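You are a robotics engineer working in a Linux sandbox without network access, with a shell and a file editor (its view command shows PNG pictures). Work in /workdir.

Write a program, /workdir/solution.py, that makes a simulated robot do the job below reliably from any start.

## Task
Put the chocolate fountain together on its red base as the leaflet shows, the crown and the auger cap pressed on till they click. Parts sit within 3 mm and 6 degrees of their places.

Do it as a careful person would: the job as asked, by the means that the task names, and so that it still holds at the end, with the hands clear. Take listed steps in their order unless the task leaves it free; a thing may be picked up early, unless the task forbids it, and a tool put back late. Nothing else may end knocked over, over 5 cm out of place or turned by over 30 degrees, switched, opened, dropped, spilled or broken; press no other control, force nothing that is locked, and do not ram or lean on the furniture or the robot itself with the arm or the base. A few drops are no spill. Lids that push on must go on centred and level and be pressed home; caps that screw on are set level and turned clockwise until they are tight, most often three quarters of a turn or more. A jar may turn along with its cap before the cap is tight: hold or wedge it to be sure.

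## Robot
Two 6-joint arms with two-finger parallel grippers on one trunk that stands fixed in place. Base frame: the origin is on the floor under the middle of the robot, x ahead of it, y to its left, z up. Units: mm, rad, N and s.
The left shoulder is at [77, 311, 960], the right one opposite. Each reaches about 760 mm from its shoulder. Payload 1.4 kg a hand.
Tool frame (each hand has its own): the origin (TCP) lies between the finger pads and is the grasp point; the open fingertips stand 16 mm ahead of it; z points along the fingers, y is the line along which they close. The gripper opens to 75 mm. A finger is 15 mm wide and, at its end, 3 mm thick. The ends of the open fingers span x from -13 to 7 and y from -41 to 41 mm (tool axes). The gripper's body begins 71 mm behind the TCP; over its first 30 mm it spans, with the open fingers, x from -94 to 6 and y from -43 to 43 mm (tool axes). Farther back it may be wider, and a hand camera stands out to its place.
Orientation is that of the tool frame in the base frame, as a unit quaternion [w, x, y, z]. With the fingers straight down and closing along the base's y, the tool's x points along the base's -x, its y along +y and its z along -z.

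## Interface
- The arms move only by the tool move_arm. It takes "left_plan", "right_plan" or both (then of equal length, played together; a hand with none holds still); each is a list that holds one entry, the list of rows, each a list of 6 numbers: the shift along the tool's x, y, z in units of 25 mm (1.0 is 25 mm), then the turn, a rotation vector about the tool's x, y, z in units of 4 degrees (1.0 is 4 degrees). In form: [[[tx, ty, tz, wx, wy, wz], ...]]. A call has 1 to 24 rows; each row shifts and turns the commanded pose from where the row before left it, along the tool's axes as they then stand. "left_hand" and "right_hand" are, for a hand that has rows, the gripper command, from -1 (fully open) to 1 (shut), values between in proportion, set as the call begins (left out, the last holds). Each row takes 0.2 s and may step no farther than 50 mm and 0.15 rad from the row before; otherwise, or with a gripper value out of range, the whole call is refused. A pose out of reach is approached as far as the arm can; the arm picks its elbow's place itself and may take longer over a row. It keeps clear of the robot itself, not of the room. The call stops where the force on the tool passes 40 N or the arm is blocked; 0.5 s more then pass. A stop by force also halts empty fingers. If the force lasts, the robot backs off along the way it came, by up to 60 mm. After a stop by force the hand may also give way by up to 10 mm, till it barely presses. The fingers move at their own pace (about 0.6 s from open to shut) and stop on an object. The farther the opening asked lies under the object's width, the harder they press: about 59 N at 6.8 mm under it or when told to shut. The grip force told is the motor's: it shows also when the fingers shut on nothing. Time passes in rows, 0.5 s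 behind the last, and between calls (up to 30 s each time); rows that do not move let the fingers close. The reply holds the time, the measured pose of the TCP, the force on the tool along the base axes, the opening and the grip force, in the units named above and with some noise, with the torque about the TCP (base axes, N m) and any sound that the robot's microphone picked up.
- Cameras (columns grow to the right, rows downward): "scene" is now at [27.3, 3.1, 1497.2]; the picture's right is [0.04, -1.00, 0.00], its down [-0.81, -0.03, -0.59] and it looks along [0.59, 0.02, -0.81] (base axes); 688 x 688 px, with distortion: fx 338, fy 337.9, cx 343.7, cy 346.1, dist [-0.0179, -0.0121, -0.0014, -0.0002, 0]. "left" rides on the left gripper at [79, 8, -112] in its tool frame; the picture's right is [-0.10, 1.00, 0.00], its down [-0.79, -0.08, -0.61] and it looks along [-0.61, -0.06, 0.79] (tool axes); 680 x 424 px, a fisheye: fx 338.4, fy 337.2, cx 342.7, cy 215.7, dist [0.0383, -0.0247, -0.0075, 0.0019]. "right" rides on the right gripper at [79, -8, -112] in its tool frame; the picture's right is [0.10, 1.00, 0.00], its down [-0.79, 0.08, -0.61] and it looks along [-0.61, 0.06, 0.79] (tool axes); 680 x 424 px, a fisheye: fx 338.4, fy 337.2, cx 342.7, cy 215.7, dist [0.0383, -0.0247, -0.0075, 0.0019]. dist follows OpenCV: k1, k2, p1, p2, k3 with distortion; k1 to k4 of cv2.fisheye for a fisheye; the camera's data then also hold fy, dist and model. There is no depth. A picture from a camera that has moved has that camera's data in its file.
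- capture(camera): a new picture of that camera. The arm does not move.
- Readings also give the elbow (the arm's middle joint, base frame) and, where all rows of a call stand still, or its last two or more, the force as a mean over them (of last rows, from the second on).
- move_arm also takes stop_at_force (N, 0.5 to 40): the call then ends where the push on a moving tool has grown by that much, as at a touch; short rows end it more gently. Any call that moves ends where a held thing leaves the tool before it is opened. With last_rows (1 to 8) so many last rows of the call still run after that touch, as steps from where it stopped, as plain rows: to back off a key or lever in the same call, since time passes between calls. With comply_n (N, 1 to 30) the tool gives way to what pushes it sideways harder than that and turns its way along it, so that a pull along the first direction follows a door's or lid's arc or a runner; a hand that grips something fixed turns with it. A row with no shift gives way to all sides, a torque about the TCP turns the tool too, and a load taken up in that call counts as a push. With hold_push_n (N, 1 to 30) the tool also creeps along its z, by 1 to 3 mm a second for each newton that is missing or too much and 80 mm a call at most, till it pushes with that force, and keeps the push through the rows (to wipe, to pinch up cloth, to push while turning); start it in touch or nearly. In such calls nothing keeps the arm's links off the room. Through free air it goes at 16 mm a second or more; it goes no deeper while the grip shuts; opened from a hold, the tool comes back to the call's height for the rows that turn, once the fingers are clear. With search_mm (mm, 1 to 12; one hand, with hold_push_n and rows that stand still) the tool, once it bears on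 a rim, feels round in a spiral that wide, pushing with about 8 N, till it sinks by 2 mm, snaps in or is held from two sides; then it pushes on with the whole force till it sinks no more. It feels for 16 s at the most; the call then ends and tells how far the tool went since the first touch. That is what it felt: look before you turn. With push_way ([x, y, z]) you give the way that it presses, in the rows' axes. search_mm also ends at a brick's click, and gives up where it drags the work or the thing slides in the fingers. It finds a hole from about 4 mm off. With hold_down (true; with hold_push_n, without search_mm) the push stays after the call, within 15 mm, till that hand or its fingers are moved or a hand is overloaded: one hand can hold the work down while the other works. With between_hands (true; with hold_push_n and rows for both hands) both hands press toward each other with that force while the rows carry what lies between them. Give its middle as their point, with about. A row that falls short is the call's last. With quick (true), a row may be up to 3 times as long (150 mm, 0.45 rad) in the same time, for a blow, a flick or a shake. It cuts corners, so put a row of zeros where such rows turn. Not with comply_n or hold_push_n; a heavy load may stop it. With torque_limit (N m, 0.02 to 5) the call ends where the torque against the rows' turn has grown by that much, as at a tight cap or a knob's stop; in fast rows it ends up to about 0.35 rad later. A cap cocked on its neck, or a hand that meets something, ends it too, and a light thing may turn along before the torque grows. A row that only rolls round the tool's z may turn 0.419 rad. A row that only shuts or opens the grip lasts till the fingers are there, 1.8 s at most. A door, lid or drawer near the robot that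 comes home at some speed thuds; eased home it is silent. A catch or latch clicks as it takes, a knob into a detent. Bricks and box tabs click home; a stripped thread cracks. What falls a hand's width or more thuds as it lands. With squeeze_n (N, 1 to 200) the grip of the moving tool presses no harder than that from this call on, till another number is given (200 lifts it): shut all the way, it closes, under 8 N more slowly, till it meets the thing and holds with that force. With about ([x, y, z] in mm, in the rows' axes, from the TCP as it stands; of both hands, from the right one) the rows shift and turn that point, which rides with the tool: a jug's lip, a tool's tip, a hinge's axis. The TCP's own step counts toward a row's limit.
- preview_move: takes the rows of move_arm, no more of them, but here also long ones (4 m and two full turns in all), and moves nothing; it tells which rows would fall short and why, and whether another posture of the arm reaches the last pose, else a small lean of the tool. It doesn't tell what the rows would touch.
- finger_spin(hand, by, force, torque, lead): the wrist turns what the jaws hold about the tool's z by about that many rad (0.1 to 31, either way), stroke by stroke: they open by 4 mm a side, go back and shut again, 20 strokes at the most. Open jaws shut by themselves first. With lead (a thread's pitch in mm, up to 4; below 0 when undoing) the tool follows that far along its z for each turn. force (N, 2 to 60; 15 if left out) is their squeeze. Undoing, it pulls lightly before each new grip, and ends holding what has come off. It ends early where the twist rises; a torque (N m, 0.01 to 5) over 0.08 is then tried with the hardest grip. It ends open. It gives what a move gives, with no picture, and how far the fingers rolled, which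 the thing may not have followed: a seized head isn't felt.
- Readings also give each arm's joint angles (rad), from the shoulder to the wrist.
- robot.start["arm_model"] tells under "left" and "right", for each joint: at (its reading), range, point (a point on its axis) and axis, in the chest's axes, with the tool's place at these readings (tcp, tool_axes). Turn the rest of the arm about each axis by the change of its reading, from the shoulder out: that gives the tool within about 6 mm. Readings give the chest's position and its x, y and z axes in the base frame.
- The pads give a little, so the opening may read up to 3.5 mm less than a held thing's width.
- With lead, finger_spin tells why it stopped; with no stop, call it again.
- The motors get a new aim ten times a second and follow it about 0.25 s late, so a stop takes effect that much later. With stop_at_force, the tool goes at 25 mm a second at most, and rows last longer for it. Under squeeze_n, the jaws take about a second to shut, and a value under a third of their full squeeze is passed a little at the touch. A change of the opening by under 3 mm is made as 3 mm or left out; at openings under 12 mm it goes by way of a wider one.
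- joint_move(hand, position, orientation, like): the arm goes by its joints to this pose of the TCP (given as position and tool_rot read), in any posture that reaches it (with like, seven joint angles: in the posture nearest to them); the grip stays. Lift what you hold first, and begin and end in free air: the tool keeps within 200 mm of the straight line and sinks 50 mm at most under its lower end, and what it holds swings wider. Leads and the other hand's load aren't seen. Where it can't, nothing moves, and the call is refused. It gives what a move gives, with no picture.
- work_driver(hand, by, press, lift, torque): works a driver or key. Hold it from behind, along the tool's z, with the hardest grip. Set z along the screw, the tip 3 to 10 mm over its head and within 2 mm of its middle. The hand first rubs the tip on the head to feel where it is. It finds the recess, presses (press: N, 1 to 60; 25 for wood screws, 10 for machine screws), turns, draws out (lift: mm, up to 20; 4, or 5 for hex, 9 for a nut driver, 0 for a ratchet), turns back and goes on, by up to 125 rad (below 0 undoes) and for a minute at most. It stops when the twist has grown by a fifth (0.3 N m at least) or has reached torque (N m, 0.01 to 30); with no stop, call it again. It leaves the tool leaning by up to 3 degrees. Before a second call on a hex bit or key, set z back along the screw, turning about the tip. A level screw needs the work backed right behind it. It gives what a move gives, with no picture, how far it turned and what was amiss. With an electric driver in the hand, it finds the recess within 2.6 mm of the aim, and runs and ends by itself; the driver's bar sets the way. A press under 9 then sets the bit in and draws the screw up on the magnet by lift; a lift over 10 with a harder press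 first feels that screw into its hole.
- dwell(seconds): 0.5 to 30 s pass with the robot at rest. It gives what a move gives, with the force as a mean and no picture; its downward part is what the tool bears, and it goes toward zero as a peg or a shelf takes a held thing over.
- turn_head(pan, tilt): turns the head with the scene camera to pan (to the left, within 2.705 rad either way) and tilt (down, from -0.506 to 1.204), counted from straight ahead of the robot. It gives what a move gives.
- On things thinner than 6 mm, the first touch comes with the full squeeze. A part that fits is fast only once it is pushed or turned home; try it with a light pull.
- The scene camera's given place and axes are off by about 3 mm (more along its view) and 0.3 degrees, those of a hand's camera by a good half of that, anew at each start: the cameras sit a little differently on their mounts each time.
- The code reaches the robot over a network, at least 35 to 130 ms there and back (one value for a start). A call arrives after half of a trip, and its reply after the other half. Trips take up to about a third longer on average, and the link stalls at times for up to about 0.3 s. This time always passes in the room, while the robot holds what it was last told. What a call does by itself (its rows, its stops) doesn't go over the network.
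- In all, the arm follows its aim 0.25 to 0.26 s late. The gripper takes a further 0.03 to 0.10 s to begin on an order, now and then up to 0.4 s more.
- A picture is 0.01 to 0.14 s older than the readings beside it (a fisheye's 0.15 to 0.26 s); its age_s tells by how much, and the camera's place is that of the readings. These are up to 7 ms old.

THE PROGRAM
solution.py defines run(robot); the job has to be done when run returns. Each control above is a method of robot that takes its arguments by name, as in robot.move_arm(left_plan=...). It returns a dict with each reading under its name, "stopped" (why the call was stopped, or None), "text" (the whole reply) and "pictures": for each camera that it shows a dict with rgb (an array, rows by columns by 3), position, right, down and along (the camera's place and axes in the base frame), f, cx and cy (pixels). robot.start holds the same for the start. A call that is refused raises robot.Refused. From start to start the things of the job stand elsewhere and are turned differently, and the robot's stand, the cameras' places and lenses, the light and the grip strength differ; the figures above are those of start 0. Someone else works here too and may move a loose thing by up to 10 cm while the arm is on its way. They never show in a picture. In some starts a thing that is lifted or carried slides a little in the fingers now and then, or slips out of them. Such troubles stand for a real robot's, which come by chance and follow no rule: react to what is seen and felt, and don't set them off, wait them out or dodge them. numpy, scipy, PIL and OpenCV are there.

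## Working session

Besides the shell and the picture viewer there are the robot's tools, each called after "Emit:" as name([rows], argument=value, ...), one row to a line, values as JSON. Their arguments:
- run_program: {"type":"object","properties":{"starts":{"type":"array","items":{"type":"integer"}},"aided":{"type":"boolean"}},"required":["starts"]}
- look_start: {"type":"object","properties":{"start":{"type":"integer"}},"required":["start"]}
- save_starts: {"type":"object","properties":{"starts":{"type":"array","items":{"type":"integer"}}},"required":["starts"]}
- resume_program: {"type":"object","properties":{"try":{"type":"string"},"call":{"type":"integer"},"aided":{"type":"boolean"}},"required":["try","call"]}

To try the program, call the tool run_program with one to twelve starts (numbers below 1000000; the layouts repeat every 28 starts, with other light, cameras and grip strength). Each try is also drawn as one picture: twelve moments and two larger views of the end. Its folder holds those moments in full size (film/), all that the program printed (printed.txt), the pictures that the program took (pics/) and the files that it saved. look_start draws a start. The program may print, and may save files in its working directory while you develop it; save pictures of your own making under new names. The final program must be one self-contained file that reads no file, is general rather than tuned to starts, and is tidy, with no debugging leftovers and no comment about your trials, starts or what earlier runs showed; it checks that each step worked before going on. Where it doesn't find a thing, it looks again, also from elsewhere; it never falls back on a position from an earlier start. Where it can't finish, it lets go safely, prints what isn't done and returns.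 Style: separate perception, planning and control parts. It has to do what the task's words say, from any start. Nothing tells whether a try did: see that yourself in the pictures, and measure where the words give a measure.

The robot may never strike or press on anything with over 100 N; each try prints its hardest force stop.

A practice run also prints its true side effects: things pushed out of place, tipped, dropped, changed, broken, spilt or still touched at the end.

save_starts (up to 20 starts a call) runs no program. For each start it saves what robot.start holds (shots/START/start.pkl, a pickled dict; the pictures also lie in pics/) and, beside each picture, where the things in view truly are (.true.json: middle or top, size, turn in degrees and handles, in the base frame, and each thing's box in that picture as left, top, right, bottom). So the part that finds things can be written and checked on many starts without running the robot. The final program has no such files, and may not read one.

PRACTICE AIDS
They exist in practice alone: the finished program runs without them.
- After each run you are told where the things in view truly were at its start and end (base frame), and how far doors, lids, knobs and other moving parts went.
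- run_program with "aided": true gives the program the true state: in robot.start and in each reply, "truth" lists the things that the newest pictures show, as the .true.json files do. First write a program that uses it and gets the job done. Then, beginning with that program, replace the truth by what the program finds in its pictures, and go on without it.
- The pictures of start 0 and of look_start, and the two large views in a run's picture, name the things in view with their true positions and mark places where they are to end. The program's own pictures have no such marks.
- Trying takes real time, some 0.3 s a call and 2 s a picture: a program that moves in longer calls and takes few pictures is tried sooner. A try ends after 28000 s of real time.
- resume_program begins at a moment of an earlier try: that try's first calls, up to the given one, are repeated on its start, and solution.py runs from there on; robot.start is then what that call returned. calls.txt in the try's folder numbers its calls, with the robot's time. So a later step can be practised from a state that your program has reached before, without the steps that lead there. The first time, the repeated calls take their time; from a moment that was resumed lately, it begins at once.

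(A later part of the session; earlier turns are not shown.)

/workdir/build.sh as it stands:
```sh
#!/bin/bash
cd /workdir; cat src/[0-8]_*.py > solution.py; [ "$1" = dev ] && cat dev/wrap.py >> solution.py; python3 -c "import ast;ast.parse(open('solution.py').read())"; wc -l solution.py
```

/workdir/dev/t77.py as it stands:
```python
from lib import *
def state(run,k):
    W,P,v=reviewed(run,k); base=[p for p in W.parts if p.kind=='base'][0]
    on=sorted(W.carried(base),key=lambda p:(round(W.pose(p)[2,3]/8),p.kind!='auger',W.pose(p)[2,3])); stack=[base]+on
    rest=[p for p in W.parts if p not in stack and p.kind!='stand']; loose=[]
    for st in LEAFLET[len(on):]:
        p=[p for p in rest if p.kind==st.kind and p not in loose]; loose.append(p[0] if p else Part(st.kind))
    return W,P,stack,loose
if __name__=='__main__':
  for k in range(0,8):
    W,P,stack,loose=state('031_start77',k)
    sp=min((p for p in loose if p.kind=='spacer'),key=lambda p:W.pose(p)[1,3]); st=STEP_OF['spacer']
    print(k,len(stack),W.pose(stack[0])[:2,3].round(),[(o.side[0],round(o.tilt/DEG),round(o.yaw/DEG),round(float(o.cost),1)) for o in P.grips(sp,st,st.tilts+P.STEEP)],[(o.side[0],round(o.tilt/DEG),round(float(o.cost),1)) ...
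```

```bash
cd /workdir; cat src/4_planning.py
```

```text
# ============================================================== Planning

FINGERTIP = np.array([7.0, 0.0, 16.0])
OPEN = 75.0


@dataclass(frozen=True)
class Step:
    """How a part is gripped and where it belongs."""
    kind: str
    width: float    # of the part where the fingers close on it
    grip: float     # height of the fingertips over the part's foot
    depth: float    # how far they reach past its axis
    tilts: tuple    # of the hand, in degrees, best first
    hover: float    # height of its foot over the table: clear of all that is built,
    gates: dict     # where it meets each part that it fits closely,
    seat: float     # and at rest
    click: float = 0    # about how hard it has to be pressed on, in N

    @property
    def opening(self):
        return np.clip(self.width + 14, 38, OPEN)

    def dislike(self, tilt):
        """What it costs to grip with another tilt than the best."""
        return 0.5 * np.sqrt(abs(tilt / DEG - self.tilts[0]) / 5)

    def grasp(self, yaw, tilt):
        """The tool's pose in the part's frame; a steep hand takes a tall part higher up."""
        rotation = hand_rotation(yaw, tilt)
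        depth = self.depth + np.interp(tilt / DEG, [-30, 0, 45, 75], [-11, -6, 0, 3.5])
        height = self.grip if tilt > 47 * DEG else max(self.grip, SHAPES[self.kind].height - 35)
        height += 10 * max(0, -np.sin(tilt))
        return frame(np.cross(rotation[..., 1], UP) * depth + UP * height - rotation @ FINGERTIP, rotation)


LEAFLET = [
    Step("basin", 43.6, 10, 2, (45, 38, 50), 100, {"base": 70.5}, 58),
    Step("auger", 10, 129, 4, (55, 48, 62, 70), 112, {"base": 83.5}, 72),
    Step("tower", 35, 62, 8, (58, 50, 66, 74), 245, {"auger": 194, "basin": 87.5}, 72),
    Step("large tier", 42.5, 16.5, 1, (54,), 245, {"tower": 192.8}, 105),
    Step("spacer", 43.6, 3, 2, (48, 43), 245, {"tower": 205.5}, 132.5),
    Step("medium tier", 42.5, 16.5, 1, (50, 45, 54), 245, {"tower": 192.8}, 136),
    Step("spacer", 43.6, 3, 2, (48, 43), 245, {"tower": 205.5}, 163.5),
    Step("small tier", 42.5, 16.5, 1, (50, 45, 54), 245, {"tower": 192.8}, 167.5),
    Step("crown", 56, 15, 1, (50, 45, 54), 245, {"tower": 205.5}, 195.5, click=10),
    Step("cap", 21.2, 6, 3, (48, 43, 38), 245, {"auger": 229.5}, 218, click=12),
]
STEP_OF = {step.kind: step for step in LEAFLET}


def backed_off(tool, distance):
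    return frame(tool[..., :3, 3] - distance * tool[..., :3, 2], tool[..., :3, :3])


def raised(pose, height):
    return frame(pose[..., :3, 3] + UP * height, pose[..., :3, :3])


def heading(tool):
    """A hand's yaw, as told by the line along which its fingers close."""
    return np.arctan2(-tool[..., 0, 1], tool[..., 1, 1])


def carrying(held, spot, yaw):
    """The tool's pose that stands a held part upright on a spot."""
    usual = hand_rotation(0, 45 * DEG)
    level = aligning(usual @ held[:3, 2], UP) @ usual
    rotation = turn(np.multiply.outer(yaw - heading(level), UP)) @ level
    return frame(spot - rotation @ held[:3, 3], rotation)


@functools.cache
def hand_points(gap):
    """Points all over the hand, in the tool frame."""
    points = []
    for piece, spacing in zip(hand_pieces(gap), (8, 8, 16, 24, 12, 16)):
        corners = piece[ConvexHull(piece).simplices]
        shares = np.array([(a, b, 12 - a - b) for a in range(13) for b in range(13 - a)]) / 12
        dense = np.vstack([piece, (shares @ corners).reshape(-1, 3)])
        points += [piece, dense[np.unique(dense // spacing, axis=0, return_index=True)[1]]]
    return np.vstack(points)


class Obstacles:
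    """What one arm has to keep clear of, now or once some parts have moved to other poses."""

    FAR = 60.0

    def __init__(self, world, clutter, arm, ignore=(), moved=None, other_arm=True):
        self.arm, self.clutter = arm, clutter
        poses = {part: world.pose(part) for part in world.parts if part.parent is not arm} | (moved or {})
        self.bodies = [(part.shape, inverse(pose)) for part, pose in poses.items() if part not in ignore]
        self.load = [apply(world.held(part), part.shape.surface(12))
                     for part in world.carried(arm) if part not in ignore]
        self.hulls, self.balls = [], []
        for other in world.arms.values():
            if other_arm and other is not arm:
                self.hulls += [ConvexHull(apply(world.pose(other), piece)).equations
                               for piece in hand_pieces(other.gap)]
                self.balls += zip(*link_balls(other.kinematics, other.q))

    def distance(self, points):
        """From each point to the nearest thing on the table, or to the other arm."""
        result = np.full(points.shape[:-1], np.inf) if self.clutter is None else self.clutter.distance(points)
        for shape, back in self.bodies:
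            own = points @ back[:3, :3].T + back[:3, 3]
            near = np.abs(own - UP * shape.height / 2).max(-1) < max(shape.radius, shape.height / 2) + 2 * self.FAR
            result[near] = np.minimum(result[near], shape.distance(own[near]))
        for planes in self.hulls:
            result = np.minimum(result, (points @ planes[:, :3].T + planes[:, 3]).max(-1) - 10)
        for centre, radius in self.balls:
            result = np.minimum(result, np.linalg.norm(points - centre, axis=-1) - radius - 10)
        return result

    def clearance(self, q, gap, table=True):
        """The room round the arm, its hand and its load in each posture."""
        hand = apply(self.arm.true_tool(q), np.vstack([hand_points(round(gap))] + self.load))
        centres, radii = link_balls(self.arm.kinematics, q)
        plate = np.linalg.norm(np.maximum(PLATE[0] - hand, hand - PLATE[1]).clip(0), axis=-1) - 6
        rooms = [self.distance(hand), plate, self.distance(centres) - radii, centres[..., 2] - radii - TABLE]
        if table:
            rooms.append(hand[..., 2] - TABLE)
        return np.minimum(np.concatenate(rooms, -1).min(-1), self.FAR)

    def cost(self, tools, gap, room=25, least=4, table=False):
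        """How awkward each row of tool poses is; infinite where it is out of reach or too tight."""
        q = self.arm.joints_for(tools)
        margin = np.nan_to_num(self.arm.kinematics.margin(q), nan=-1).min(-1)
        cost, able = np.full(margin.shape, np.inf), margin > 0
        if able.any():
            clearance = self.clearance(q[able], gap, table).min(-1)
            bend = np.abs(np.cos(q[able][..., 4])).max(-1)
            cost[able] = np.where(clearance < least, np.inf, 6 * (1 - clearance / room).clip(0) ** 2
                                  + 2 * (1 - margin[able] / 0.3).clip(0) ** 2 + bend ** 2)
        return cost


@dataclass
class Transfer:
    """Which hand takes a part and how, and where on the table it sets it down if not on the stack."""
    cost: float
    part: Part
    step: Step
    side: str
    tilt: float
    yaw: float
    stopover: np.ndarray = None


class Planner:
    """Chooses grips, viewpoints and paths."""

    YAWS = np.arange(-150, 151, 6) * DEG
    STEEP = (36, 20, 0, -18, -30)
    APPROACH = 45
    TIGHT = 4       # the cost from which a grip is worth avoiding
    EDGE = 120      # how near the table's edge a load is better not lifted high

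    def __init__(self, world):
        self.world, self.clutter = world, None
        self.tried = []     # the transfers that have been begun

    def obstacles(self, side, **options):
        return Obstacles(self.world, self.clutter, self.world.arms[side], **options)

    @staticmethod
    def parked(side):
        outward = 1 if side == "left" else -1
        return frame([320, 450 * outward, 1010], hand_rotation(-10 * DEG * outward, 22 * DEG))

    def before(self, grasp):
        """Where the hand waits before it goes in for a grasp."""
        return raised(backed_off(grasp, self.APPROACH), 10)

    def lookouts(self, part, step, grasp):
        """Poses, best first, for a look at a part from where the hand cannot meet it, were it moved."""
        before = self.before(grasp)
        top = apply(self.world.pose(part), part.shape.surface(8))[:, 2].max()
        rise = top + 10 - apply(before, hand_points(round(step.opening)))[:, 2].min()
        return [raised(before, rise), before] if rise > 5 else [before]

    def grasp_costs(self, side, part, step, grasps, moved=None):
        """What it costs to reach for a part with each of some tool poses."""
        beneath = [part.parent, *self.world.carried(part.parent)] if isinstance(part.parent, Part) else []
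        return self.obstacles(side, ignore=[part, *beneath], moved=moved).cost(
            np.stack([self.before(grasps), grasps, raised(grasps, self.APPROACH)], 1), step.opening)

    def place_costs(self, side, part, step, stack, held):
        """For each yaw, what it costs to lower a held part on to the stack and to watch that."""
        foot = self.world.pose(stack[0])[:3, 3]
        seated = carrying(held, foot + UP * step.seat, self.YAWS)
        tools = np.stack([raised(seated, step.hover - step.seat + 5), seated, backed_off(seated, 60)], 1)
        own = self.obstacles(side, ignore=[part, *stack], other_arm=False).cost(tools, step.opening)
        own += self.press_cost(self.world.arms[side], seated, step.click)
        views, costs = self.watch_costs(opposite(side), step, foot, ignore=[part], other_arm=False)
        return own + np.minimum((costs + self.parallax_cost(side, self.YAWS[:, None], heading(views))).min(1), 12)

    @staticmethod
    def press_cost(arm, tools, force):
        """Grows as the command has to lead so far that the robot would take the arm to be blocked."""
        q = np.nan_to_num(arm.joints_for(tools))
        lead = arm.true_tool(q + arm.kinematics.spring(q, force)) - arm.true_tool(q)
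        return ((np.linalg.norm(lead[:, :3, 3], axis=1) - 70) / 12).clip(0) ** 2

    @staticmethod
    def parallax_cost(side, yaw, watcher_yaw):
        apart = (yaw - watcher_yaw) * (1 if side == "right" else -1)
        return ((apart - 105 * DEG) / (30 * DEG)) ** 2

    def viewpoints(self, side, target, distances, elevations):
        """Tool poses from which the hand's camera has a target in front of its fingers."""
        distance, elevation, yaw = box(distances, np.multiply(elevations, DEG), self.YAWS[::2]).T
        rotation = hand_rotation(yaw, 62 * DEG - elevation)
        eye = target - distance[:, None] * hand_rotation(yaw, 90 * DEG - elevation)[..., 2]
        return frame(eye - rotation @ self.world.arms[side].mount[:3, 3], rotation), distance, elevation

    def watch_costs(self, side, step, foot, **options):
        target = foot + UP * (np.mean(list(step.gates.values())) + step.seat + step.grip) / 2
        tools, distance, elevation = self.viewpoints(side, target, (250, 290, 340, 400), (12, 20, 28, 36))
        costs = self.obstacles(side, **options).cost(tools[:, None], OPEN, room=45, least=25, table=True)
        return tools, costs + (distance - 250) / 100 + np.abs(elevation - 20 * DEG) / (20 * DEG)

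    def watch(self, side, step, foot):
        """Poses, best first, from which a hand can watch the other one at work over a foot."""
        holder = self.world.arms[opposite(side)]
        tools, costs = self.watch_costs(side, step, foot)
        costs += self.parallax_cost(holder.side, heading(self.world.pose(holder)), heading(tools))
        return ranked(tools, costs)

    def overlook(self, side, target, yaw):
        """Poses, best first, that look down on a target from a safe height, at about a yaw."""
        tools, distance, _ = self.viewpoints(side, target, (330, 390, 450), (40, 50, 60))
        costs = self.obstacles(side).cost(tools[:, None], OPEN, room=60, least=50, table=True)
        return ranked(tools, costs + (distance - 330) / 100 + ((heading(tools) - yaw) / (30 * DEG)) ** 2)

    def grips(self, part, step, tilts, moved=None):
        """Yields, for each hand and tilt, the best way there is to take a part."""
        for tilt, side in itertools.product(np.multiply(tilts, DEG), SIDES):
            costs = self.grasp_costs(side, part, step, self.world.pose(part) @ step.grasp(self.YAWS, tilt), moved)
            if np.isfinite(costs).any():
                yield Transfer(costs.min(), part, step, side, tilt, self.YAWS[costs.argmin()])

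    def transfers(self, part, step, stack):
        """Ways to bring a part to the stack with one grip."""
        options = list(self.grips(part, step, step.tilts))
        for option in options:
            held = inverse(step.grasp(0, option.tilt))
            option.cost += self.place_costs(option.side, part, step, stack, held).min() + step.dislike(option.tilt)
        return [option for option in options if option.cost < np.inf]

    def handy_spots(self, part, step, stack, moved=None):
        """Free spots on the table, and what it will cost to take a part from each to the stack."""
        spots = box(np.arange(280, 640, 24), np.arange(-400, 401, 24), [TABLE])
        foot = self.world.pose(stack[0])[:3, 3]
        room = np.minimum(self.clutter.free_round(spots), self.world.room(spots))
        room = np.minimum(room, np.linalg.norm(spots - foot, axis=1) - SHAPES["basin"].radius) - part.shape.radius
        order = np.argsort(-np.minimum(room, 45) + 0.03 * np.linalg.norm(spots - [400, 0, TABLE], axis=1))[:40]
        spots, room = spots[order[room[order] > 8]], room[order[room[order] > 8]]
        tilt, costs = step.tilts[0] * DEG, np.full(len(spots), np.inf)
        for side in SIDES if len(spots) else ():
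            onward = self.place_costs(side, part, step, stack, inverse(step.grasp(0, tilt))).min()
            takes = [self.grasp_costs(side, part, step, frame(spot) @ step.grasp(self.YAWS[::2], tilt), moved).min()
                     for spot in spots]
            costs = np.minimum(costs, np.add(takes, onward))
        return spots, costs + 3 * (1 - room / 30).clip(0) ** 2

    def set_down(self, side, part, step, held, spots, costs):
        """The best of the spots for a held part: its cost, and the tool's pose there."""
        best = np.inf, None
        for i in np.argsort(costs):
            if costs[i] >= best[0]:
                break
            tools = carrying(held, spots[i], self.YAWS)
            total = costs[i] + self.grasp_costs(side, part, step, tools)
            if total.min() < best[0]:
                best = total.min(), tools[total.argmin()]
        return best

    def relays(self, part, step, stack, moved=None):
        """Ways to move a part to a spot from which one grip brings it to the stack."""
        options = list(self.grips(part, step, step.tilts[:1] + self.STEEP))
        spots, costs = self.handy_spots(part, step, stack, moved) if options else (None, None)
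        for option in options:
            held = inverse(step.grasp(0, option.tilt))
            cost, tool = self.set_down(option.side, part, step, held, spots, costs)
            option.cost += cost + 2 + step.dislike(option.tilt)
            option.stopover = None if tool is None else (tool @ held)[:3, 3]
        return [option for option in options if option.cost < np.inf]

    def rescues(self, part, step, stack, moved):
        """Ways to get a part out now that will be shut in once other parts have moved."""
        later = np.inf
        for option in self.grips(part, step, step.tilts + self.STEEP, moved):
            later = min(later, option.cost)
            if later < self.TIGHT:
                return []
        if all(option.cost > later - 1 for option in self.grips(part, step, step.tilts[:1] + self.STEEP)):
            return []
        return self.relays(part, step, stack, moved)

    def novel(self, options):
        """The options, best first; one that was tried in vain counts as worse."""
        def cost(option):
            same = [old for old in self.tried if (old.part, old.side) == (option.part, option.side)]
            return option.cost + sum(0.4 + 1.2 * (old.tilt == option.tilt) for old in same)
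        return sorted(options, key=cost)

    def next_transfers(self, loose, stack, look_ahead):
        """Yields what to carry next: a part that the stack would shut in, the next part, or one in its way."""
        steps, base, moved = LEAFLET[len(stack) - 1:], self.world.pose(stack[0]), {}
        known = [(part, step) for part, step in zip(loose, steps) if part in self.world.parts]
        for part, step in known if look_ahead else ():
            if moved:
                yield from self.novel(self.rescues(part, step, stack, moved))
            moved[part] = raised(base, step.seat)
        parts = [part for part, step in known if step.kind == steps[0].kind]
        parts = [part for part in parts if part.parent is stack[0]] or parts
        direct = self.novel(option for part in parts for option in self.transfers(part, steps[0], stack))
        yield from (option for option in direct if option.cost < self.TIGHT + 1)
        relays = [option for part in parts for option in self.relays(part, steps[0], stack)]
        yield from self.novel(relays + [option for option in direct if option.cost >= self.TIGHT + 1])
        apart = {other: min(np.linalg.norm((self.world.pose(other) - self.world.pose(part))[:3, 3]) for part in parts)
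                 for other, _ in known if other not in parts and other.parent is None}
        for other in sorted(apart, key=apart.get):
            if apart[other] < 170:
                yield from self.novel(self.relays(other, STEP_OF[other.kind], stack))

    @staticmethod
    def routes(arm, ends):
        """Yields lists of postures that lead from one to another: straight, or by way of higher ones."""
        yield ends
        tools = arm.true_tool(ends)
        inward = unit((arm.kinematics.foot - tools[:, :3, 3]) * [1, 1, 0])
        for height, pull in itertools.product((840, 900, 960, 1020, 1070), (0, 70, 140, 220, -80)):
            places = np.c_[tools[:, :2, 3], np.maximum(tools[:, 2, 3], height)] + pull * inward
            vias = arm.joints_for(frame(places, tools[:, :3, :3]))
            able = np.nan_to_num(arm.kinematics.margin(vias), nan=-1) > 0
            for used in ([0], [1], [0, 1]):
                if able[used].all():
                    yield np.vstack([ends[:1], vias[used], ends[1:]])

    def inland_routes(self, arm, goal):
        """Yields routes to a posture that begin by carrying a load away from the table's edge."""
        start = arm.true_tool(arm.q)
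        if self.clutter.inland(start[:3, 3]) < self.EDGE:
            for via in arm.joints_for(frame(start[:3, 3] + box((50, 100), (-50, 0, 50), [20]), start[:3, :3])):
                if arm.kinematics.margin(via) > 0:
                    yield from (np.vstack([arm.q, route]) for route in self.routes(arm, np.array([via, goal])))

    def fall_risk(self, places):
        """From 0 to 1, how likely a load that slips at each place is to end on the floor."""
        return ramp(self.clutter.inland(places), self.EDGE, 0) * ramp(places[:, 2] - TABLE, 60, 180)

    def paths(self, side, goal, gap):
        """Yields free paths to a tool pose as lists of postures, first the short and safe ones."""
        arm, obstacles = self.world.arms[side], self.obstacles(side)
        ends, loaded = np.array([arm.q, arm.joints_for(goal)]), bool(self.world.carried(arm))
        if not np.isfinite(ends).all():
            return
        candidates = []
        for route in itertools.chain(self.routes(arm, ends), self.inland_routes(arm, ends[1]) if loaded else ()):
            q = np.vstack([np.linspace(a, b, 2 + int(np.abs(b - a).max() / 0.035))[1:]
                           for a, b in itertools.pairwise(route)])
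            places = arm.true_tool(np.vstack([arm.q, q]))[:, :3, 3]
            steps = np.linalg.norm(np.diff(places, axis=0), axis=1)
            risk = self.fall_risk(places[1:]) if loaded else 0
            candidates.append((np.sum(steps * (1 + 4 * risk)), q, np.cumsum(steps)))
        candidates.sort(key=lambda candidate: candidate[0])
        first, last = obstacles.clearance(ends, gap)
        for room in (30, 16, 9):
            for _, q, run in candidates:
                needed = np.minimum(np.minimum(first + 0.2 * run, last + 0.2 * (run[-1] - run)) - 4, room)
                if all(np.all(obstacles.clearance(q[some], gap) >= needed[some])
                       for some in (slice(2, None, 8), slice(None))):
                    yield q


def opposite(side):
    return SIDES[1 - SIDES.index(side)]


def ranked(poses, costs):
    order = np.argsort(costs)
    return poses[order[np.isfinite(costs[order])]]
```

```bash
cd /workdir; cat src/5_control.py
```

```text
# ============================================================== Control

class Trouble(Exception):
    """Something did not go as planned."""


class NoPath(Trouble):
    """A move was not begun, as there is no way to its goal."""


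class Eyes:
    """Takes pictures and fits the world to them."""

    def __init__(self, robot, world):
        self.robot, self.world = robot, world

    def picture(self, camera):
        view = View(camera, self.robot.capture(camera=camera)["pictures"][camera])
        self.world.read_view(view)
        return view

    def recognise(self, views):
        """The parts that the views show where they are expected."""
        return {part for view in views for part, fit in self.world.observe(view).items() if fit.good}

    def look(self, *cameras):
        return self.recognise([self.picture(camera) for camera in cameras])


class Arm:
    """Moves an arm's tool to true poses.

    Every move starts from the reading, so that repeating it takes up what the soft joints left."""

    STILL = [0.0] * 6

    def __init__(self, robot, world, planner, side):
        self.robot, self.world, self.planner, self.side = robot, world, planner, side
        self.state = world.arms[side]
        self.lead = np.zeros(6)     # how far the joints' commands have got ahead since the arm last travelled
        self.opening = OPEN         # what the fingers were last opened to
        self.snapped = False

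    @property
    def pose(self):
        return self.world.pose(self.state)

    @staticmethod
    def rows_through(poses):
        steps = inverse(poses[:-1]) @ poses[1:]
        return np.c_[steps[:, :3, 3] / 25, rotvec(steps[:, :3, :3]) / (4 * DEG)].tolist()

    def commands(self, postures, stride):
        """The commanded poses, one to a row, that lead through the postures; slower at both ends."""
        poses = self.state.kinematics.tool(np.vstack([self.state.q, postures]) + self.lead) @ self.state.leftover
        places, rotations = poses[:, :3, 3], Rotation.from_matrix(poses[:, :3, :3])
        lengths = np.maximum(np.linalg.norm(np.diff(places, axis=0), axis=1),
                             300 * (rotations[:-1].inv() * rotations[1:]).magnitude()) + 1e-6
        run, marks = np.r_[0, np.cumsum(lengths)], [0]
        while marks[-1] < run[-1]:
            marks.append(marks[-1] + min(stride, 9 + 0.45 * min(marks[-1], run[-1] - marks[-1])))
        marks = np.minimum(np.array(marks) * run[-1] / marks[-1], run[-1])
        return frame(interp1d(run, places, axis=0)(marks), Slerp(run, rotations)(marks).as_matrix())

    def send(self, rows, opening=None):
        """Plays rows, and lets the arm come to rest."""
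        rows = rows + [self.STILL] * 2
        options = {} if opening is None else {self.side + "_hand": 1 - 2 * opening / OPEN}
        self.opening = opening or self.opening
        for first in range(0, len(rows), 24):
            try:
                reply = self.robot.move_arm(**{self.side + "_plan": [rows[first:first + 24]]}, **options)
            except self.robot.Refused as refusal:
                raise Trouble(f"the {self.side} arm refused to move: {refusal}") from refusal
            self.world.read(reply)
            self.snapped |= any(word in line for line in reply["text"].splitlines() if "heard" in line
                                for word in ("snap", "click"))
            if reply["stopped"] or "out of reach" in reply["text"]:
                self.lead = np.zeros(6)     # the robot has dropped its command
                raise Trouble(f"the {self.side} arm stopped short: {reply['stopped'] or 'out of reach'}")

    def allows(self, poses):
        """Whether the robot itself finds that it can go through the poses."""
        rows = self.rows_through(poses[np.r_[0:len(poses) - 1:1 + len(poses) // 23, -1]])
        try:
            return "every row is in reach" in self.robot.preview_move(**{self.side + "_plan": [rows]})["text"]
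        except self.robot.Refused:
            return False

    def travel(self, goals, opening=None):
        """Goes by a free path to the first of the poses that it can get to."""
        self.lead = np.zeros(6)
        for goal in goals:
            for path in itertools.islice(self.planner.paths(self.side, goal, max(self.state.gap, opening or 0)), 4):
                poses = self.commands(path, 34)
                if self.allows(poses):
                    return self.send(self.rows_through(poses), opening)
        raise NoPath(f"the {self.side} arm finds no free path")

    def park(self):
        parked = self.planner.parked(self.side)
        if np.linalg.norm(self.pose[:3, 3] - parked[:3, 3]) > 40:
            self.travel([parked])

    def shift(self, change):
        """Moves the joints' commands by a change, in a straight line."""
        command = self.state.q + self.lead + change
        self.send(self.rows_through(self.commands(self.state.q + change, 15)))
        self.lead = command - self.state.q

    def way_to(self, pose):
        change = self.state.joints_for(pose) - self.state.q
        if not np.isfinite(change).all():
            raise Trouble(f"the {self.side} arm cannot reach that far")
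        return change

    def reach(self, pose):
        self.shift(self.way_to(pose))

    def settle(self, pose, tolerance):
        """Moves till the tool is within the tolerance of a pose."""
        for _ in range(5):
            if np.abs(apply(inverse(pose) @ self.pose, [[0, 0, 0], [0, 0, -60]])).max() < tolerance:
                break
            self.reach(pose)

    def press(self, pose, forces):
        """Bears straight down at a pose with growing force till something snaps, and lets up again."""
        start = self.state.q + self.lead
        try:
            for force in forces:
                spring = self.state.kinematics.spring(self.state.q, force - self.state.push)
                self.state.push = force
                self.shift(0.6 * self.way_to(pose) + spring)
                if self.snapped:
                    break
        finally:
            self.state.push = 0.0
            self.shift(start - self.state.q - self.lead)

    def grip(self, opening):
        self.send([self.STILL] * 2, opening)

    def wait(self, seconds):
        self.world.read(self.robot.dwell(seconds=seconds))


class Hand(Arm):
    """Takes parts and lowers them along lines.

    A line is a function that gives the latest estimate of a frame at the table's height, with z along the line."""

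    def __init__(self, robot, world, planner, eyes, side):
        super().__init__(robot, world, planner, side)
        self.eyes = eyes
        self.stall = 0.0    # how far the hand was told to go down since it last did

    @property
    def part(self):
        return next(iter(self.world.carried(self.state)), None)

    def aim_at(self, part):
        view = self.eyes.picture(self.side)
        if part not in self.eyes.recognise([view]):
            self.world.loosen(part, ON_TABLE)
            if part not in self.eyes.recognise([view]):
                self.world.miss(part)
                raise Trouble(f"the {part.kind} is not where it was")

    def pick(self, transfer):
        part, step, planner = transfer.part, transfer.step, self.planner

        def grasp():
            return self.world.pose(part) @ step.grasp(transfer.yaw, transfer.tilt)

        self.travel(planner.lookouts(part, step, grasp()), step.opening)
        planner.tried.append(transfer)
        self.aim_at(part)
        self.close_on(part, step, grasp)

    def close_on(self, part, step, grasp):
        """Goes in along the fingers to the latest estimate of a grasp, and grips the part."""
        self.settle(self.planner.before(grasp()), 2.5)
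        self.reach(backed_off(grasp(), 14))
        self.aim_at(part)
        self.settle(raised(grasp(), 1), 1.5)
        self.settle(grasp(), 0.9)
        self.grip(0)
        if not -5 < self.state.gap - step.width < 3:
            self.world.loosen(part, ON_TABLE)
            raise Trouble(f"the fingers missed the {part.kind}")
        self.world.take(part, self.state)

    def inspect(self, *others, afresh=False):
        """Finds how the held part sits in the fingers; returns all parts that were seen."""
        part, views = self.part, [self.eyes.picture(camera) for camera in (self.side, *others)]
        self.world.loosen(part, HELD_CREEP)
        seen = set() if afresh else self.eyes.recognise(views[:1])
        if part not in seen:
            self.world.retake(part, views)
            seen = self.eyes.recognise(views[:1])
        if part not in seen:
            self.world.take(part, self.state, doubt=3)
            seen = self.eyes.recognise(views[:1])
        seen |= self.eyes.recognise(views[1:])
        if part not in seen:
            raise Trouble(f"the {part.kind} does not show between the fingers")
        return seen

    def grip_height(self):
        """How far up the held part the fingers are."""
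        return inverse(self.world.held(self.part))[2, 3]

    def standing(self, line):
        """How far up the line the held part's foot is, and how far beside it."""
        x, y, z = (inverse(line()) @ self.world.pose(self.part))[:3, 3]
        return z, np.hypot(x, y)

    def steer(self, line, drop):
        """Moves the held part down by drop, and on to the line."""
        pose, height = self.world.pose(self.part), self.standing(line)[0]
        lean = np.cross(pose[:3, 2], line()[:3, 2])
        righting = turn(lean * ramp(np.linalg.norm(lean), 0.4 * DEG, 1.2 * DEG))
        self.reach(frame(apply(line(), [UP * (height - drop)])[0], righting) @ frame(-pose[:3, 3]) @ self.pose)
        sunk = height - self.standing(line)[0]
        self.stall = 0.0 if drop > 0 and sunk > max(1, 0.6 * drop) else max(0.0, self.stall + drop - sunk)

    def glide(self, line, height):
        """Moves the held part up or down the line to about a height, unless it lands on something."""
        for _ in range(14):
            over = self.standing(line)[0] - height
            if abs(over) < 3 or over > 0 and self.stall > 12:
                break
            self.steer(line, np.clip(0.9 * over, -25, 25))

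    def ease(self, line):
        """Takes back most of the push that has built up."""
        if self.stall > 4:
            self.steer(line, 2 - self.stall)
        self.stall = 0.0

    def thread(self, line, gate, watch):
        """Brings the held part's foot past a narrow fit, starting anew where it lands on a rim."""
        for attempt in range(6):
            self.glide(line, gate + 8)
            watch(afresh=attempt > 0)
            for _ in range(14):
                height, aside = self.standing(line)
                over = height - gate
                if over < -2.5:
                    return
                if self.stall > 10:
                    break
                lined_up = aside < 0.6 and over < 3.5 or over < -0.8
                self.steer(line, over + 4 if lined_up else np.clip(over - 1.5, 0.5, 4))
                if attempt:
                    watch()
            self.ease(line)
            self.steer(line, -6)
        raise Trouble(f"the {self.part.kind} does not find its way on")

    def sink(self, line, seat, watch):
        """Lowers the held part till it rests; returns whether that is at its seat."""
        for patience in (12, 20, 35):
            for _ in range(24):
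                over = self.standing(line)[0] - seat
                if over < -2 or over < 2.5 and self.stall > 4:
                    return True
                if self.stall > patience:
                    break
                self.steer(line, np.clip(0.8 * over - 1, 4, 8 if self.stall > 6 else 25))
            self.ease(line)
            watch(afresh=True)
        return False

    def rock(self, line, drop, twist=0.0):
        """Like steer, for a part that is fixed to the auger and so turns about the drive peg."""
        place, height = self.world.pose(self.part)[:3, 3], self.standing(line)[0]
        pivot, goal = apply(line(), [UP * PEG, UP * (height - drop)])
        rotation = turn(UP * twist) @ aligning(place - pivot, goal - pivot)
        self.reach(frame(goal, rotation) @ frame(-place) @ self.pose)

    def centre(self, line, watch):
        """Shifts the seated part on to the line, as far as its play allows."""
        move, looks, tolerance = (self.rock, 6, 0.5) if self.part.kind == "cap" else (self.steer, 2, 0.7)
        rest = None
        for _ in range(looks):
            watch()
            rest = rest or self.standing(line)[0] - 0.3
            if self.standing(line)[1] < tolerance:
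                break
            for _ in range(3):
                move(line, self.standing(line)[0] - rest)
                if self.standing(line)[1] < 0.7 * tolerance:
                    break

    def release(self, pose, parent):
        """Lets go of the held part, which is to come to rest at a pose, and backs off."""
        start, part = self.pose, self.part
        self.world.put(part, pose, SETTLING, parent)
        self.grip(STEP_OF[part.kind].opening)
        self.reach(backed_off(start, 60))
```

```bash
cd /workdir; cat src/6_job.py
```

```text
# ============================================================== The job

class Assembly:
    """Finds the parts and mounts them one by one."""

    ATTEMPTS = 9    # moves that may pass without a part being mounted
    PRESSING = np.r_[3, 6, np.arange(8, 24, 1.5)]
    TWISTS = np.array([0, 5, 5, 5]) * DEG

    def __init__(self, robot):
        self.world = World(robot.start)
        self.planner, self.eyes = Planner(self.world), Eyes(robot, self.world)
        self.hands = {side: Hand(robot, self.world, self.planner, self.eyes, side) for side in SIDES}
        self.base, self.stand = Part("base"), Part("stand")
        self.stack, self.loose = [self.base], [Part(step.kind) for step in LEAFLET]
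        for side in SIDES:
            self.world.fit_fingers(View(side, robot.start["pictures"][side]))

    @property
    def step(self):
        return LEAFLET[len(self.stack) - 1]

    def built(self, kind):
        return next(part for part in self.stack if part.kind == kind)

    def plumb(self):
        """The upright line through the middle of the base."""
        return frame(apply(self.world.pose(self.base), [UP * 45])[0] - UP * 45)

    def axis(self, kind):
        """The line along a part of the stack."""
        if kind == "base":
            return self.plumb
        return lambda: self.world.pose(self.built(kind)) @ frame(-UP * STEP_OF[kind].seat)

    # ---------------------------------------------------------- keeping track of the parts

    def missing(self):
        return [part for part in [self.base, *self.loose] if part not in self.world.parts]

    def search(self, view):
        """Looks in a view for the parts that are missing or no longer where they were."""
        world, fits = self.world, self.world.observe(view)
        doubted = [part for part, fit in fits.items() if not fit.good and part.parent is None and part.kind in COLOURS]
        if world.carried(self.base):
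            doubted = [part for part in doubted if part is not self.base]
            in_sight = [fits[part] for part in self.stack if part in fits]
            if in_sight and good_share(in_sight) < 0.5:
                world.follow(view, self.base)
        wanted = [self.stand if part.kind == "auger" else part for part in self.missing()]
        places = {part: world.pose(part) for part in doubted}
        for part in places:
            world.forget(part)
        wanted = [part for part in dict.fromkeys([*places, *wanted]) if part not in world.parts]
        if wanted:
            for part in Survey(world, view).find(wanted):
                if part in places:
                    world.put(part, places[part], ON_TABLE)
        for part in self.missing():
            if part.kind == "auger" and self.stand in world.parts:
                world.put(part, raised(world.pose(self.stand), 10), ON_PEG, self.stand)

    def look_round(self, thorough, attempt):
        """Looks over the table with both hands' cameras, which also tells the arms' errors."""
        middle = np.mean([self.world.pose(part)[:3, 3] for part in self.world.carried(None)] or [[450, 0, TABLE]], 0)
        middle[0] += (0, -130, 110)[attempt % 3]
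        for hand, inward in zip(self.hands.values(), (-1, 1)):
            for yaw, aside in ((40, -100), (5, 0), (75, 60), (95, -150))[:3 if thorough else 4]:
                if hand.part is None and (thorough or self.missing()):
                    with contextlib.suppress(Trouble):
                        target = middle + [0, aside * inward, 0]
                        hand.travel(self.planner.overlook(hand.side, target, yaw * inward * DEG)[:6])
                    self.search(self.eyes.picture(hand.side))
            hand.park()

    def review(self, attempt):
        """Clears the view and checks from above where everything is."""
        for hand in self.hands.values():
            hand.park()
        scene, earlier = self.eyes.picture("scene"), self.planner.clutter
        self.search(scene)
        if earlier is None or self.missing():
            self.planner.clutter = Survey(self.world, scene).clutter(earlier)
            self.look_round(earlier is None, attempt)
            self.world.observe(scene)
        self.planner.clutter = Survey(self.world, scene).clutter(earlier)
        if self.base in self.missing() or all(part in self.missing() for part in self.loose
                                              if part.kind == self.step.kind):
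            raise Trouble("cannot find: " + ", ".join(part.kind for part in self.missing()))

    def in_place(self, part):
        """Whether the part, as last seen, sits where the present step wants it."""
        placed = inverse(self.plumb()) @ self.world.pose(part)
        off = np.linalg.norm(placed[:3, 3] - UP * (self.step.seat + 1))
        return off < 3 and angle_between(placed[:3, 2], UP) < 6 * DEG

    def shows_after_release(self, part):
        views = [self.eyes.picture(side) for side in SIDES]
        if part in self.eyes.recognise(views):
            return True
        self.world.loosen(part, ASKEW)
        return part in self.eyes.recognise(views)

    # ---------------------------------------------------------- moving the parts

    def lift(self, hand):
        """Raises a held part clear of the table or of the stack."""
        if self.base in self.world.parts and hand.standing(self.plumb)[1] < 25:
            hand.glide(self.plumb, STEP_OF[hand.part.kind].hover + 5)
        else:
            start = hand.pose
            for height in (6, 15, self.planner.APPROACH):
                hand.reach(raised(start, height))

    def set_down(self, hand, spot=None):
        """Stands the held part on the table, at a given spot or at a handy one."""
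        part, step = hand.part, STEP_OF[hand.part.kind]
        spots, costs = self.planner.handy_spots(part, step, self.stack) if spot is None else ([spot], [0])
        tool = self.planner.set_down(hand.side, part, step, self.world.held(part), spots, np.minimum(costs, 50))[1]
        if tool is None:
            raise Trouble(f"there is no room to set the {part.kind} down")
        hand.travel([raised(tool, self.planner.APPROACH)])
        hand.inspect(afresh=True)
        self.lower(hand, (tool @ self.world.held(part))[:3, 3])

    def lower(self, hand, spot):
        """Lets the held part down on to a spot on the table below it."""
        part, line = hand.part, functools.partial(frame, np.r_[spot[:2], TABLE])
        hand.sink(line, 0, hand.inspect)
        hand.ease(line)
        hand.release(frame(np.r_[self.world.pose(part)[:2, 3], TABLE]), None)
        hand.aim_at(part)

    def watch(self, hand, afresh=False):
        """Checks with both hands' cameras how the held part and the stack stand to each other."""
        for part in self.stack:
            wobbles = afresh and part.kind in STEP_OF[hand.part.kind].gates and part is not self.base
            self.world.loosen(part, WOBBLE if wobbles else STACK_CREEP)
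        if hand.inspect(opposite(hand.side), afresh=afresh).isdisjoint(self.stack):
            raise Trouble("the fountain is not where it was")

    def bring_over(self, hand):
        """Carries the held part over the stack, and the other hand to where it can watch."""
        step, held, foot = self.step, self.world.held(hand.part), self.world.pose(self.base)[:3, 3]
        costs = self.planner.place_costs(hand.side, hand.part, step, self.stack, held)
        hand.travel(ranked(carrying(held, foot + UP * (step.hover + 5), self.planner.YAWS), costs)[:4])
        watcher = self.hands[opposite(hand.side)]
        watcher.travel(self.planner.watch(watcher.side, step, foot)[:8], OPEN)
        self.watch(hand, afresh=True)

    def mount(self, hand):
        """Lowers the held part on to the stack, presses it on if it has to click, and lets go."""
        step, part, watch = self.step, hand.part, functools.partial(self.watch, hand)
        self.bring_over(hand)
        hand.snapped, hand.stall = False, 0.0
        for kind, gate in step.gates.items():
            line = self.axis(kind)
            hand.thread(line, gate, watch)
        seated = hand.sink(line, step.seat, watch)
        hand.ease(line)
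        near = hand.standing(line)[0] < step.seat + 10
        if step.click and near and not hand.snapped:
            with contextlib.suppress(Trouble):
                hand.press(hand.pose, self.PRESSING)
        if not near or step.click and not hand.snapped:
            raise Trouble(f"the {part.kind} does not go home")
        if step.click:      # it stays on, whatever follows
            self.add_to_stack(part)
        if part.kind == "cap":
            return self.balance(hand)
        self.leave_centred(hand)
        shows = self.shows_after_release(part)
        if not step.click:
            if not (self.in_place(part) if shows else seated):
                raise Trouble(f"the {part.kind} does not sit in its place")
            self.add_to_stack(part)

    def leave_centred(self, hand):
        with contextlib.suppress(Trouble):
            hand.centre(self.plumb, functools.partial(self.watch, hand))
        self.let_go(hand)

    def let_go(self, hand):
        """Releases the held part on its seat."""
        seat = self.step.seat if hand.part in self.loose else STEP_OF[hand.part.kind].seat
        over = hand.standing(self.plumb)[0] - seat
        hand.release(frame(self.world.pose(hand.part)[:3, 3] - UP * over), self.base)

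    def leans(self):
        """Whether the capped auger, as last seen, has tipped against the tower."""
        return np.linalg.norm((self.world.pose(self.built("cap")) - self.plumb())[:2, 3]) > 1.8

    def balance(self, hand):
        """Lets go of the capped auger, and rights it again till it stays upright."""
        cap, rotation = hand.part, turn(-UP * self.TWISTS.sum() / 2) @ hand.pose[:3, :3]
        grasp = frame(rotation=rotation) @ frame(-self.world.held(cap)[:3, 3])
        self.leave_centred(hand)
        for attempt in range(self.ATTEMPTS):
            if attempt:
                self.tries(self.right_auger, hand, cap, grasp)
            hand.wait(10)
            self.world.loosen(cap, TIPPING)
            if not self.shows_after_release(cap):
                raise Trouble("the cap does not show on the auger")
            if not self.leans():
                break

    def right_auger(self, hand, cap, grasp):
        """Takes the auger by its cap, and turns it a little for a steadier seat on the peg."""
        hand.close_on(cap, STEP_OF[cap.kind], lambda: frame(self.world.pose(cap)[:3, 3]) @ grasp)
        for twist in self.TWISTS:
            hand.rock(self.plumb, 0, twist)
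        self.leave_centred(hand)

    def add_to_stack(self, part):
        self.loose[self.loose.index(part)] = self.loose[0]
        del self.loose[0]
        self.stack.append(part)
        if part.kind == "tower":    # it has righted the auger
            self.world.put(self.built("auger"), self.world.pose(part), ON_PEG, self.base)

    def pick_next(self, attempt):
        """Grips the part that is to be carried next; returns the hand and the transfer."""
        for transfer in self.planner.next_transfers(self.loose, self.stack, look_ahead=attempt < 4):
            with contextlib.suppress(NoPath):
                self.hands[transfer.side].pick(transfer)
                return self.hands[transfer.side], transfer
        raise Trouble(f"the {self.step.kind} is out of reach")

    def advance(self, attempt):
        """Carries one part on to the stack, or to a better place on the table."""
        self.review(attempt)
        for hand in self.hands.values():
            if hand.part:
                once_more = hand.part.kind == self.step.kind and attempt % 2
                return self.mount(hand) if once_more else self.set_down(hand)
        hand, transfer = self.pick_next(attempt)
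        gripped_at, on_table = hand.grip_height(), self.world.pose(hand.part)[2, 3] < TABLE + 3
        self.lift(hand)
        hand.inspect(afresh=True)
        if on_table and hand.grip_height() > gripped_at + 12:
            self.lower(hand, self.world.pose(hand.part)[:3, 3])
            raise Trouble(f"the {transfer.part.kind} has slid in the fingers")
        if transfer.stopover is None:
            self.mount(hand)
        else:
            self.set_down(hand, transfer.stopover)
            self.planner.tried.clear()

    def withdraw(self, hand):
        """Gets a hand out from among the things after any trouble."""
        hand.lead, hand.stall = np.zeros(6), 0.0
        if hand.part in self.stack:
            self.let_go(hand)
        if hand.part:
            hand.grip(0)
            if hand.state.gap > 4:
                return self.lift(hand)
            self.world.forget(hand.part)
        if hand.state.gap < hand.opening - 4:
            hand.grip(hand.opening)
        if self.planner.obstacles(hand.side).clearance(hand.state.q, hand.state.gap) < 20:
            hand.reach(self.planner.before(hand.pose))

    def tries(self, action, *arguments):
        """Does an action, and clears the hands if it goes wrong."""
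        try:
            action(*arguments)
        except Exception as trouble:    # what is not foreseen must not leave a part in mid-air either
            print("Trouble:", trouble)
            for hand in self.hands.values():
                    self.withdraw(hand)

    def run(self):
        attempt = 0
        while self.loose and attempt < self.ATTEMPTS:
            left = len(self.loose)
            self.tries(self.advance, attempt)
            attempt = attempt + 1 if len(self.loose) == left else 0
        for hand in 3 * list(self.hands.values()):
            if hand.part:
                self.tries(self.set_down, hand)
            self.tries(hand.park)
        if self.loose:
            print("Not mounted:", ", ".join(part.kind for part in self.loose))
        elif self.leans():
            print("All parts are mounted, but the auger leans against the tower.")
        else:
            print("All parts are mounted.")


def run(robot):
    Assembly(robot).run()
```

```bash
cd /workdir; pkill -f t_sim.py; ./build.sh dev
```

```text
2160 solution.py
```

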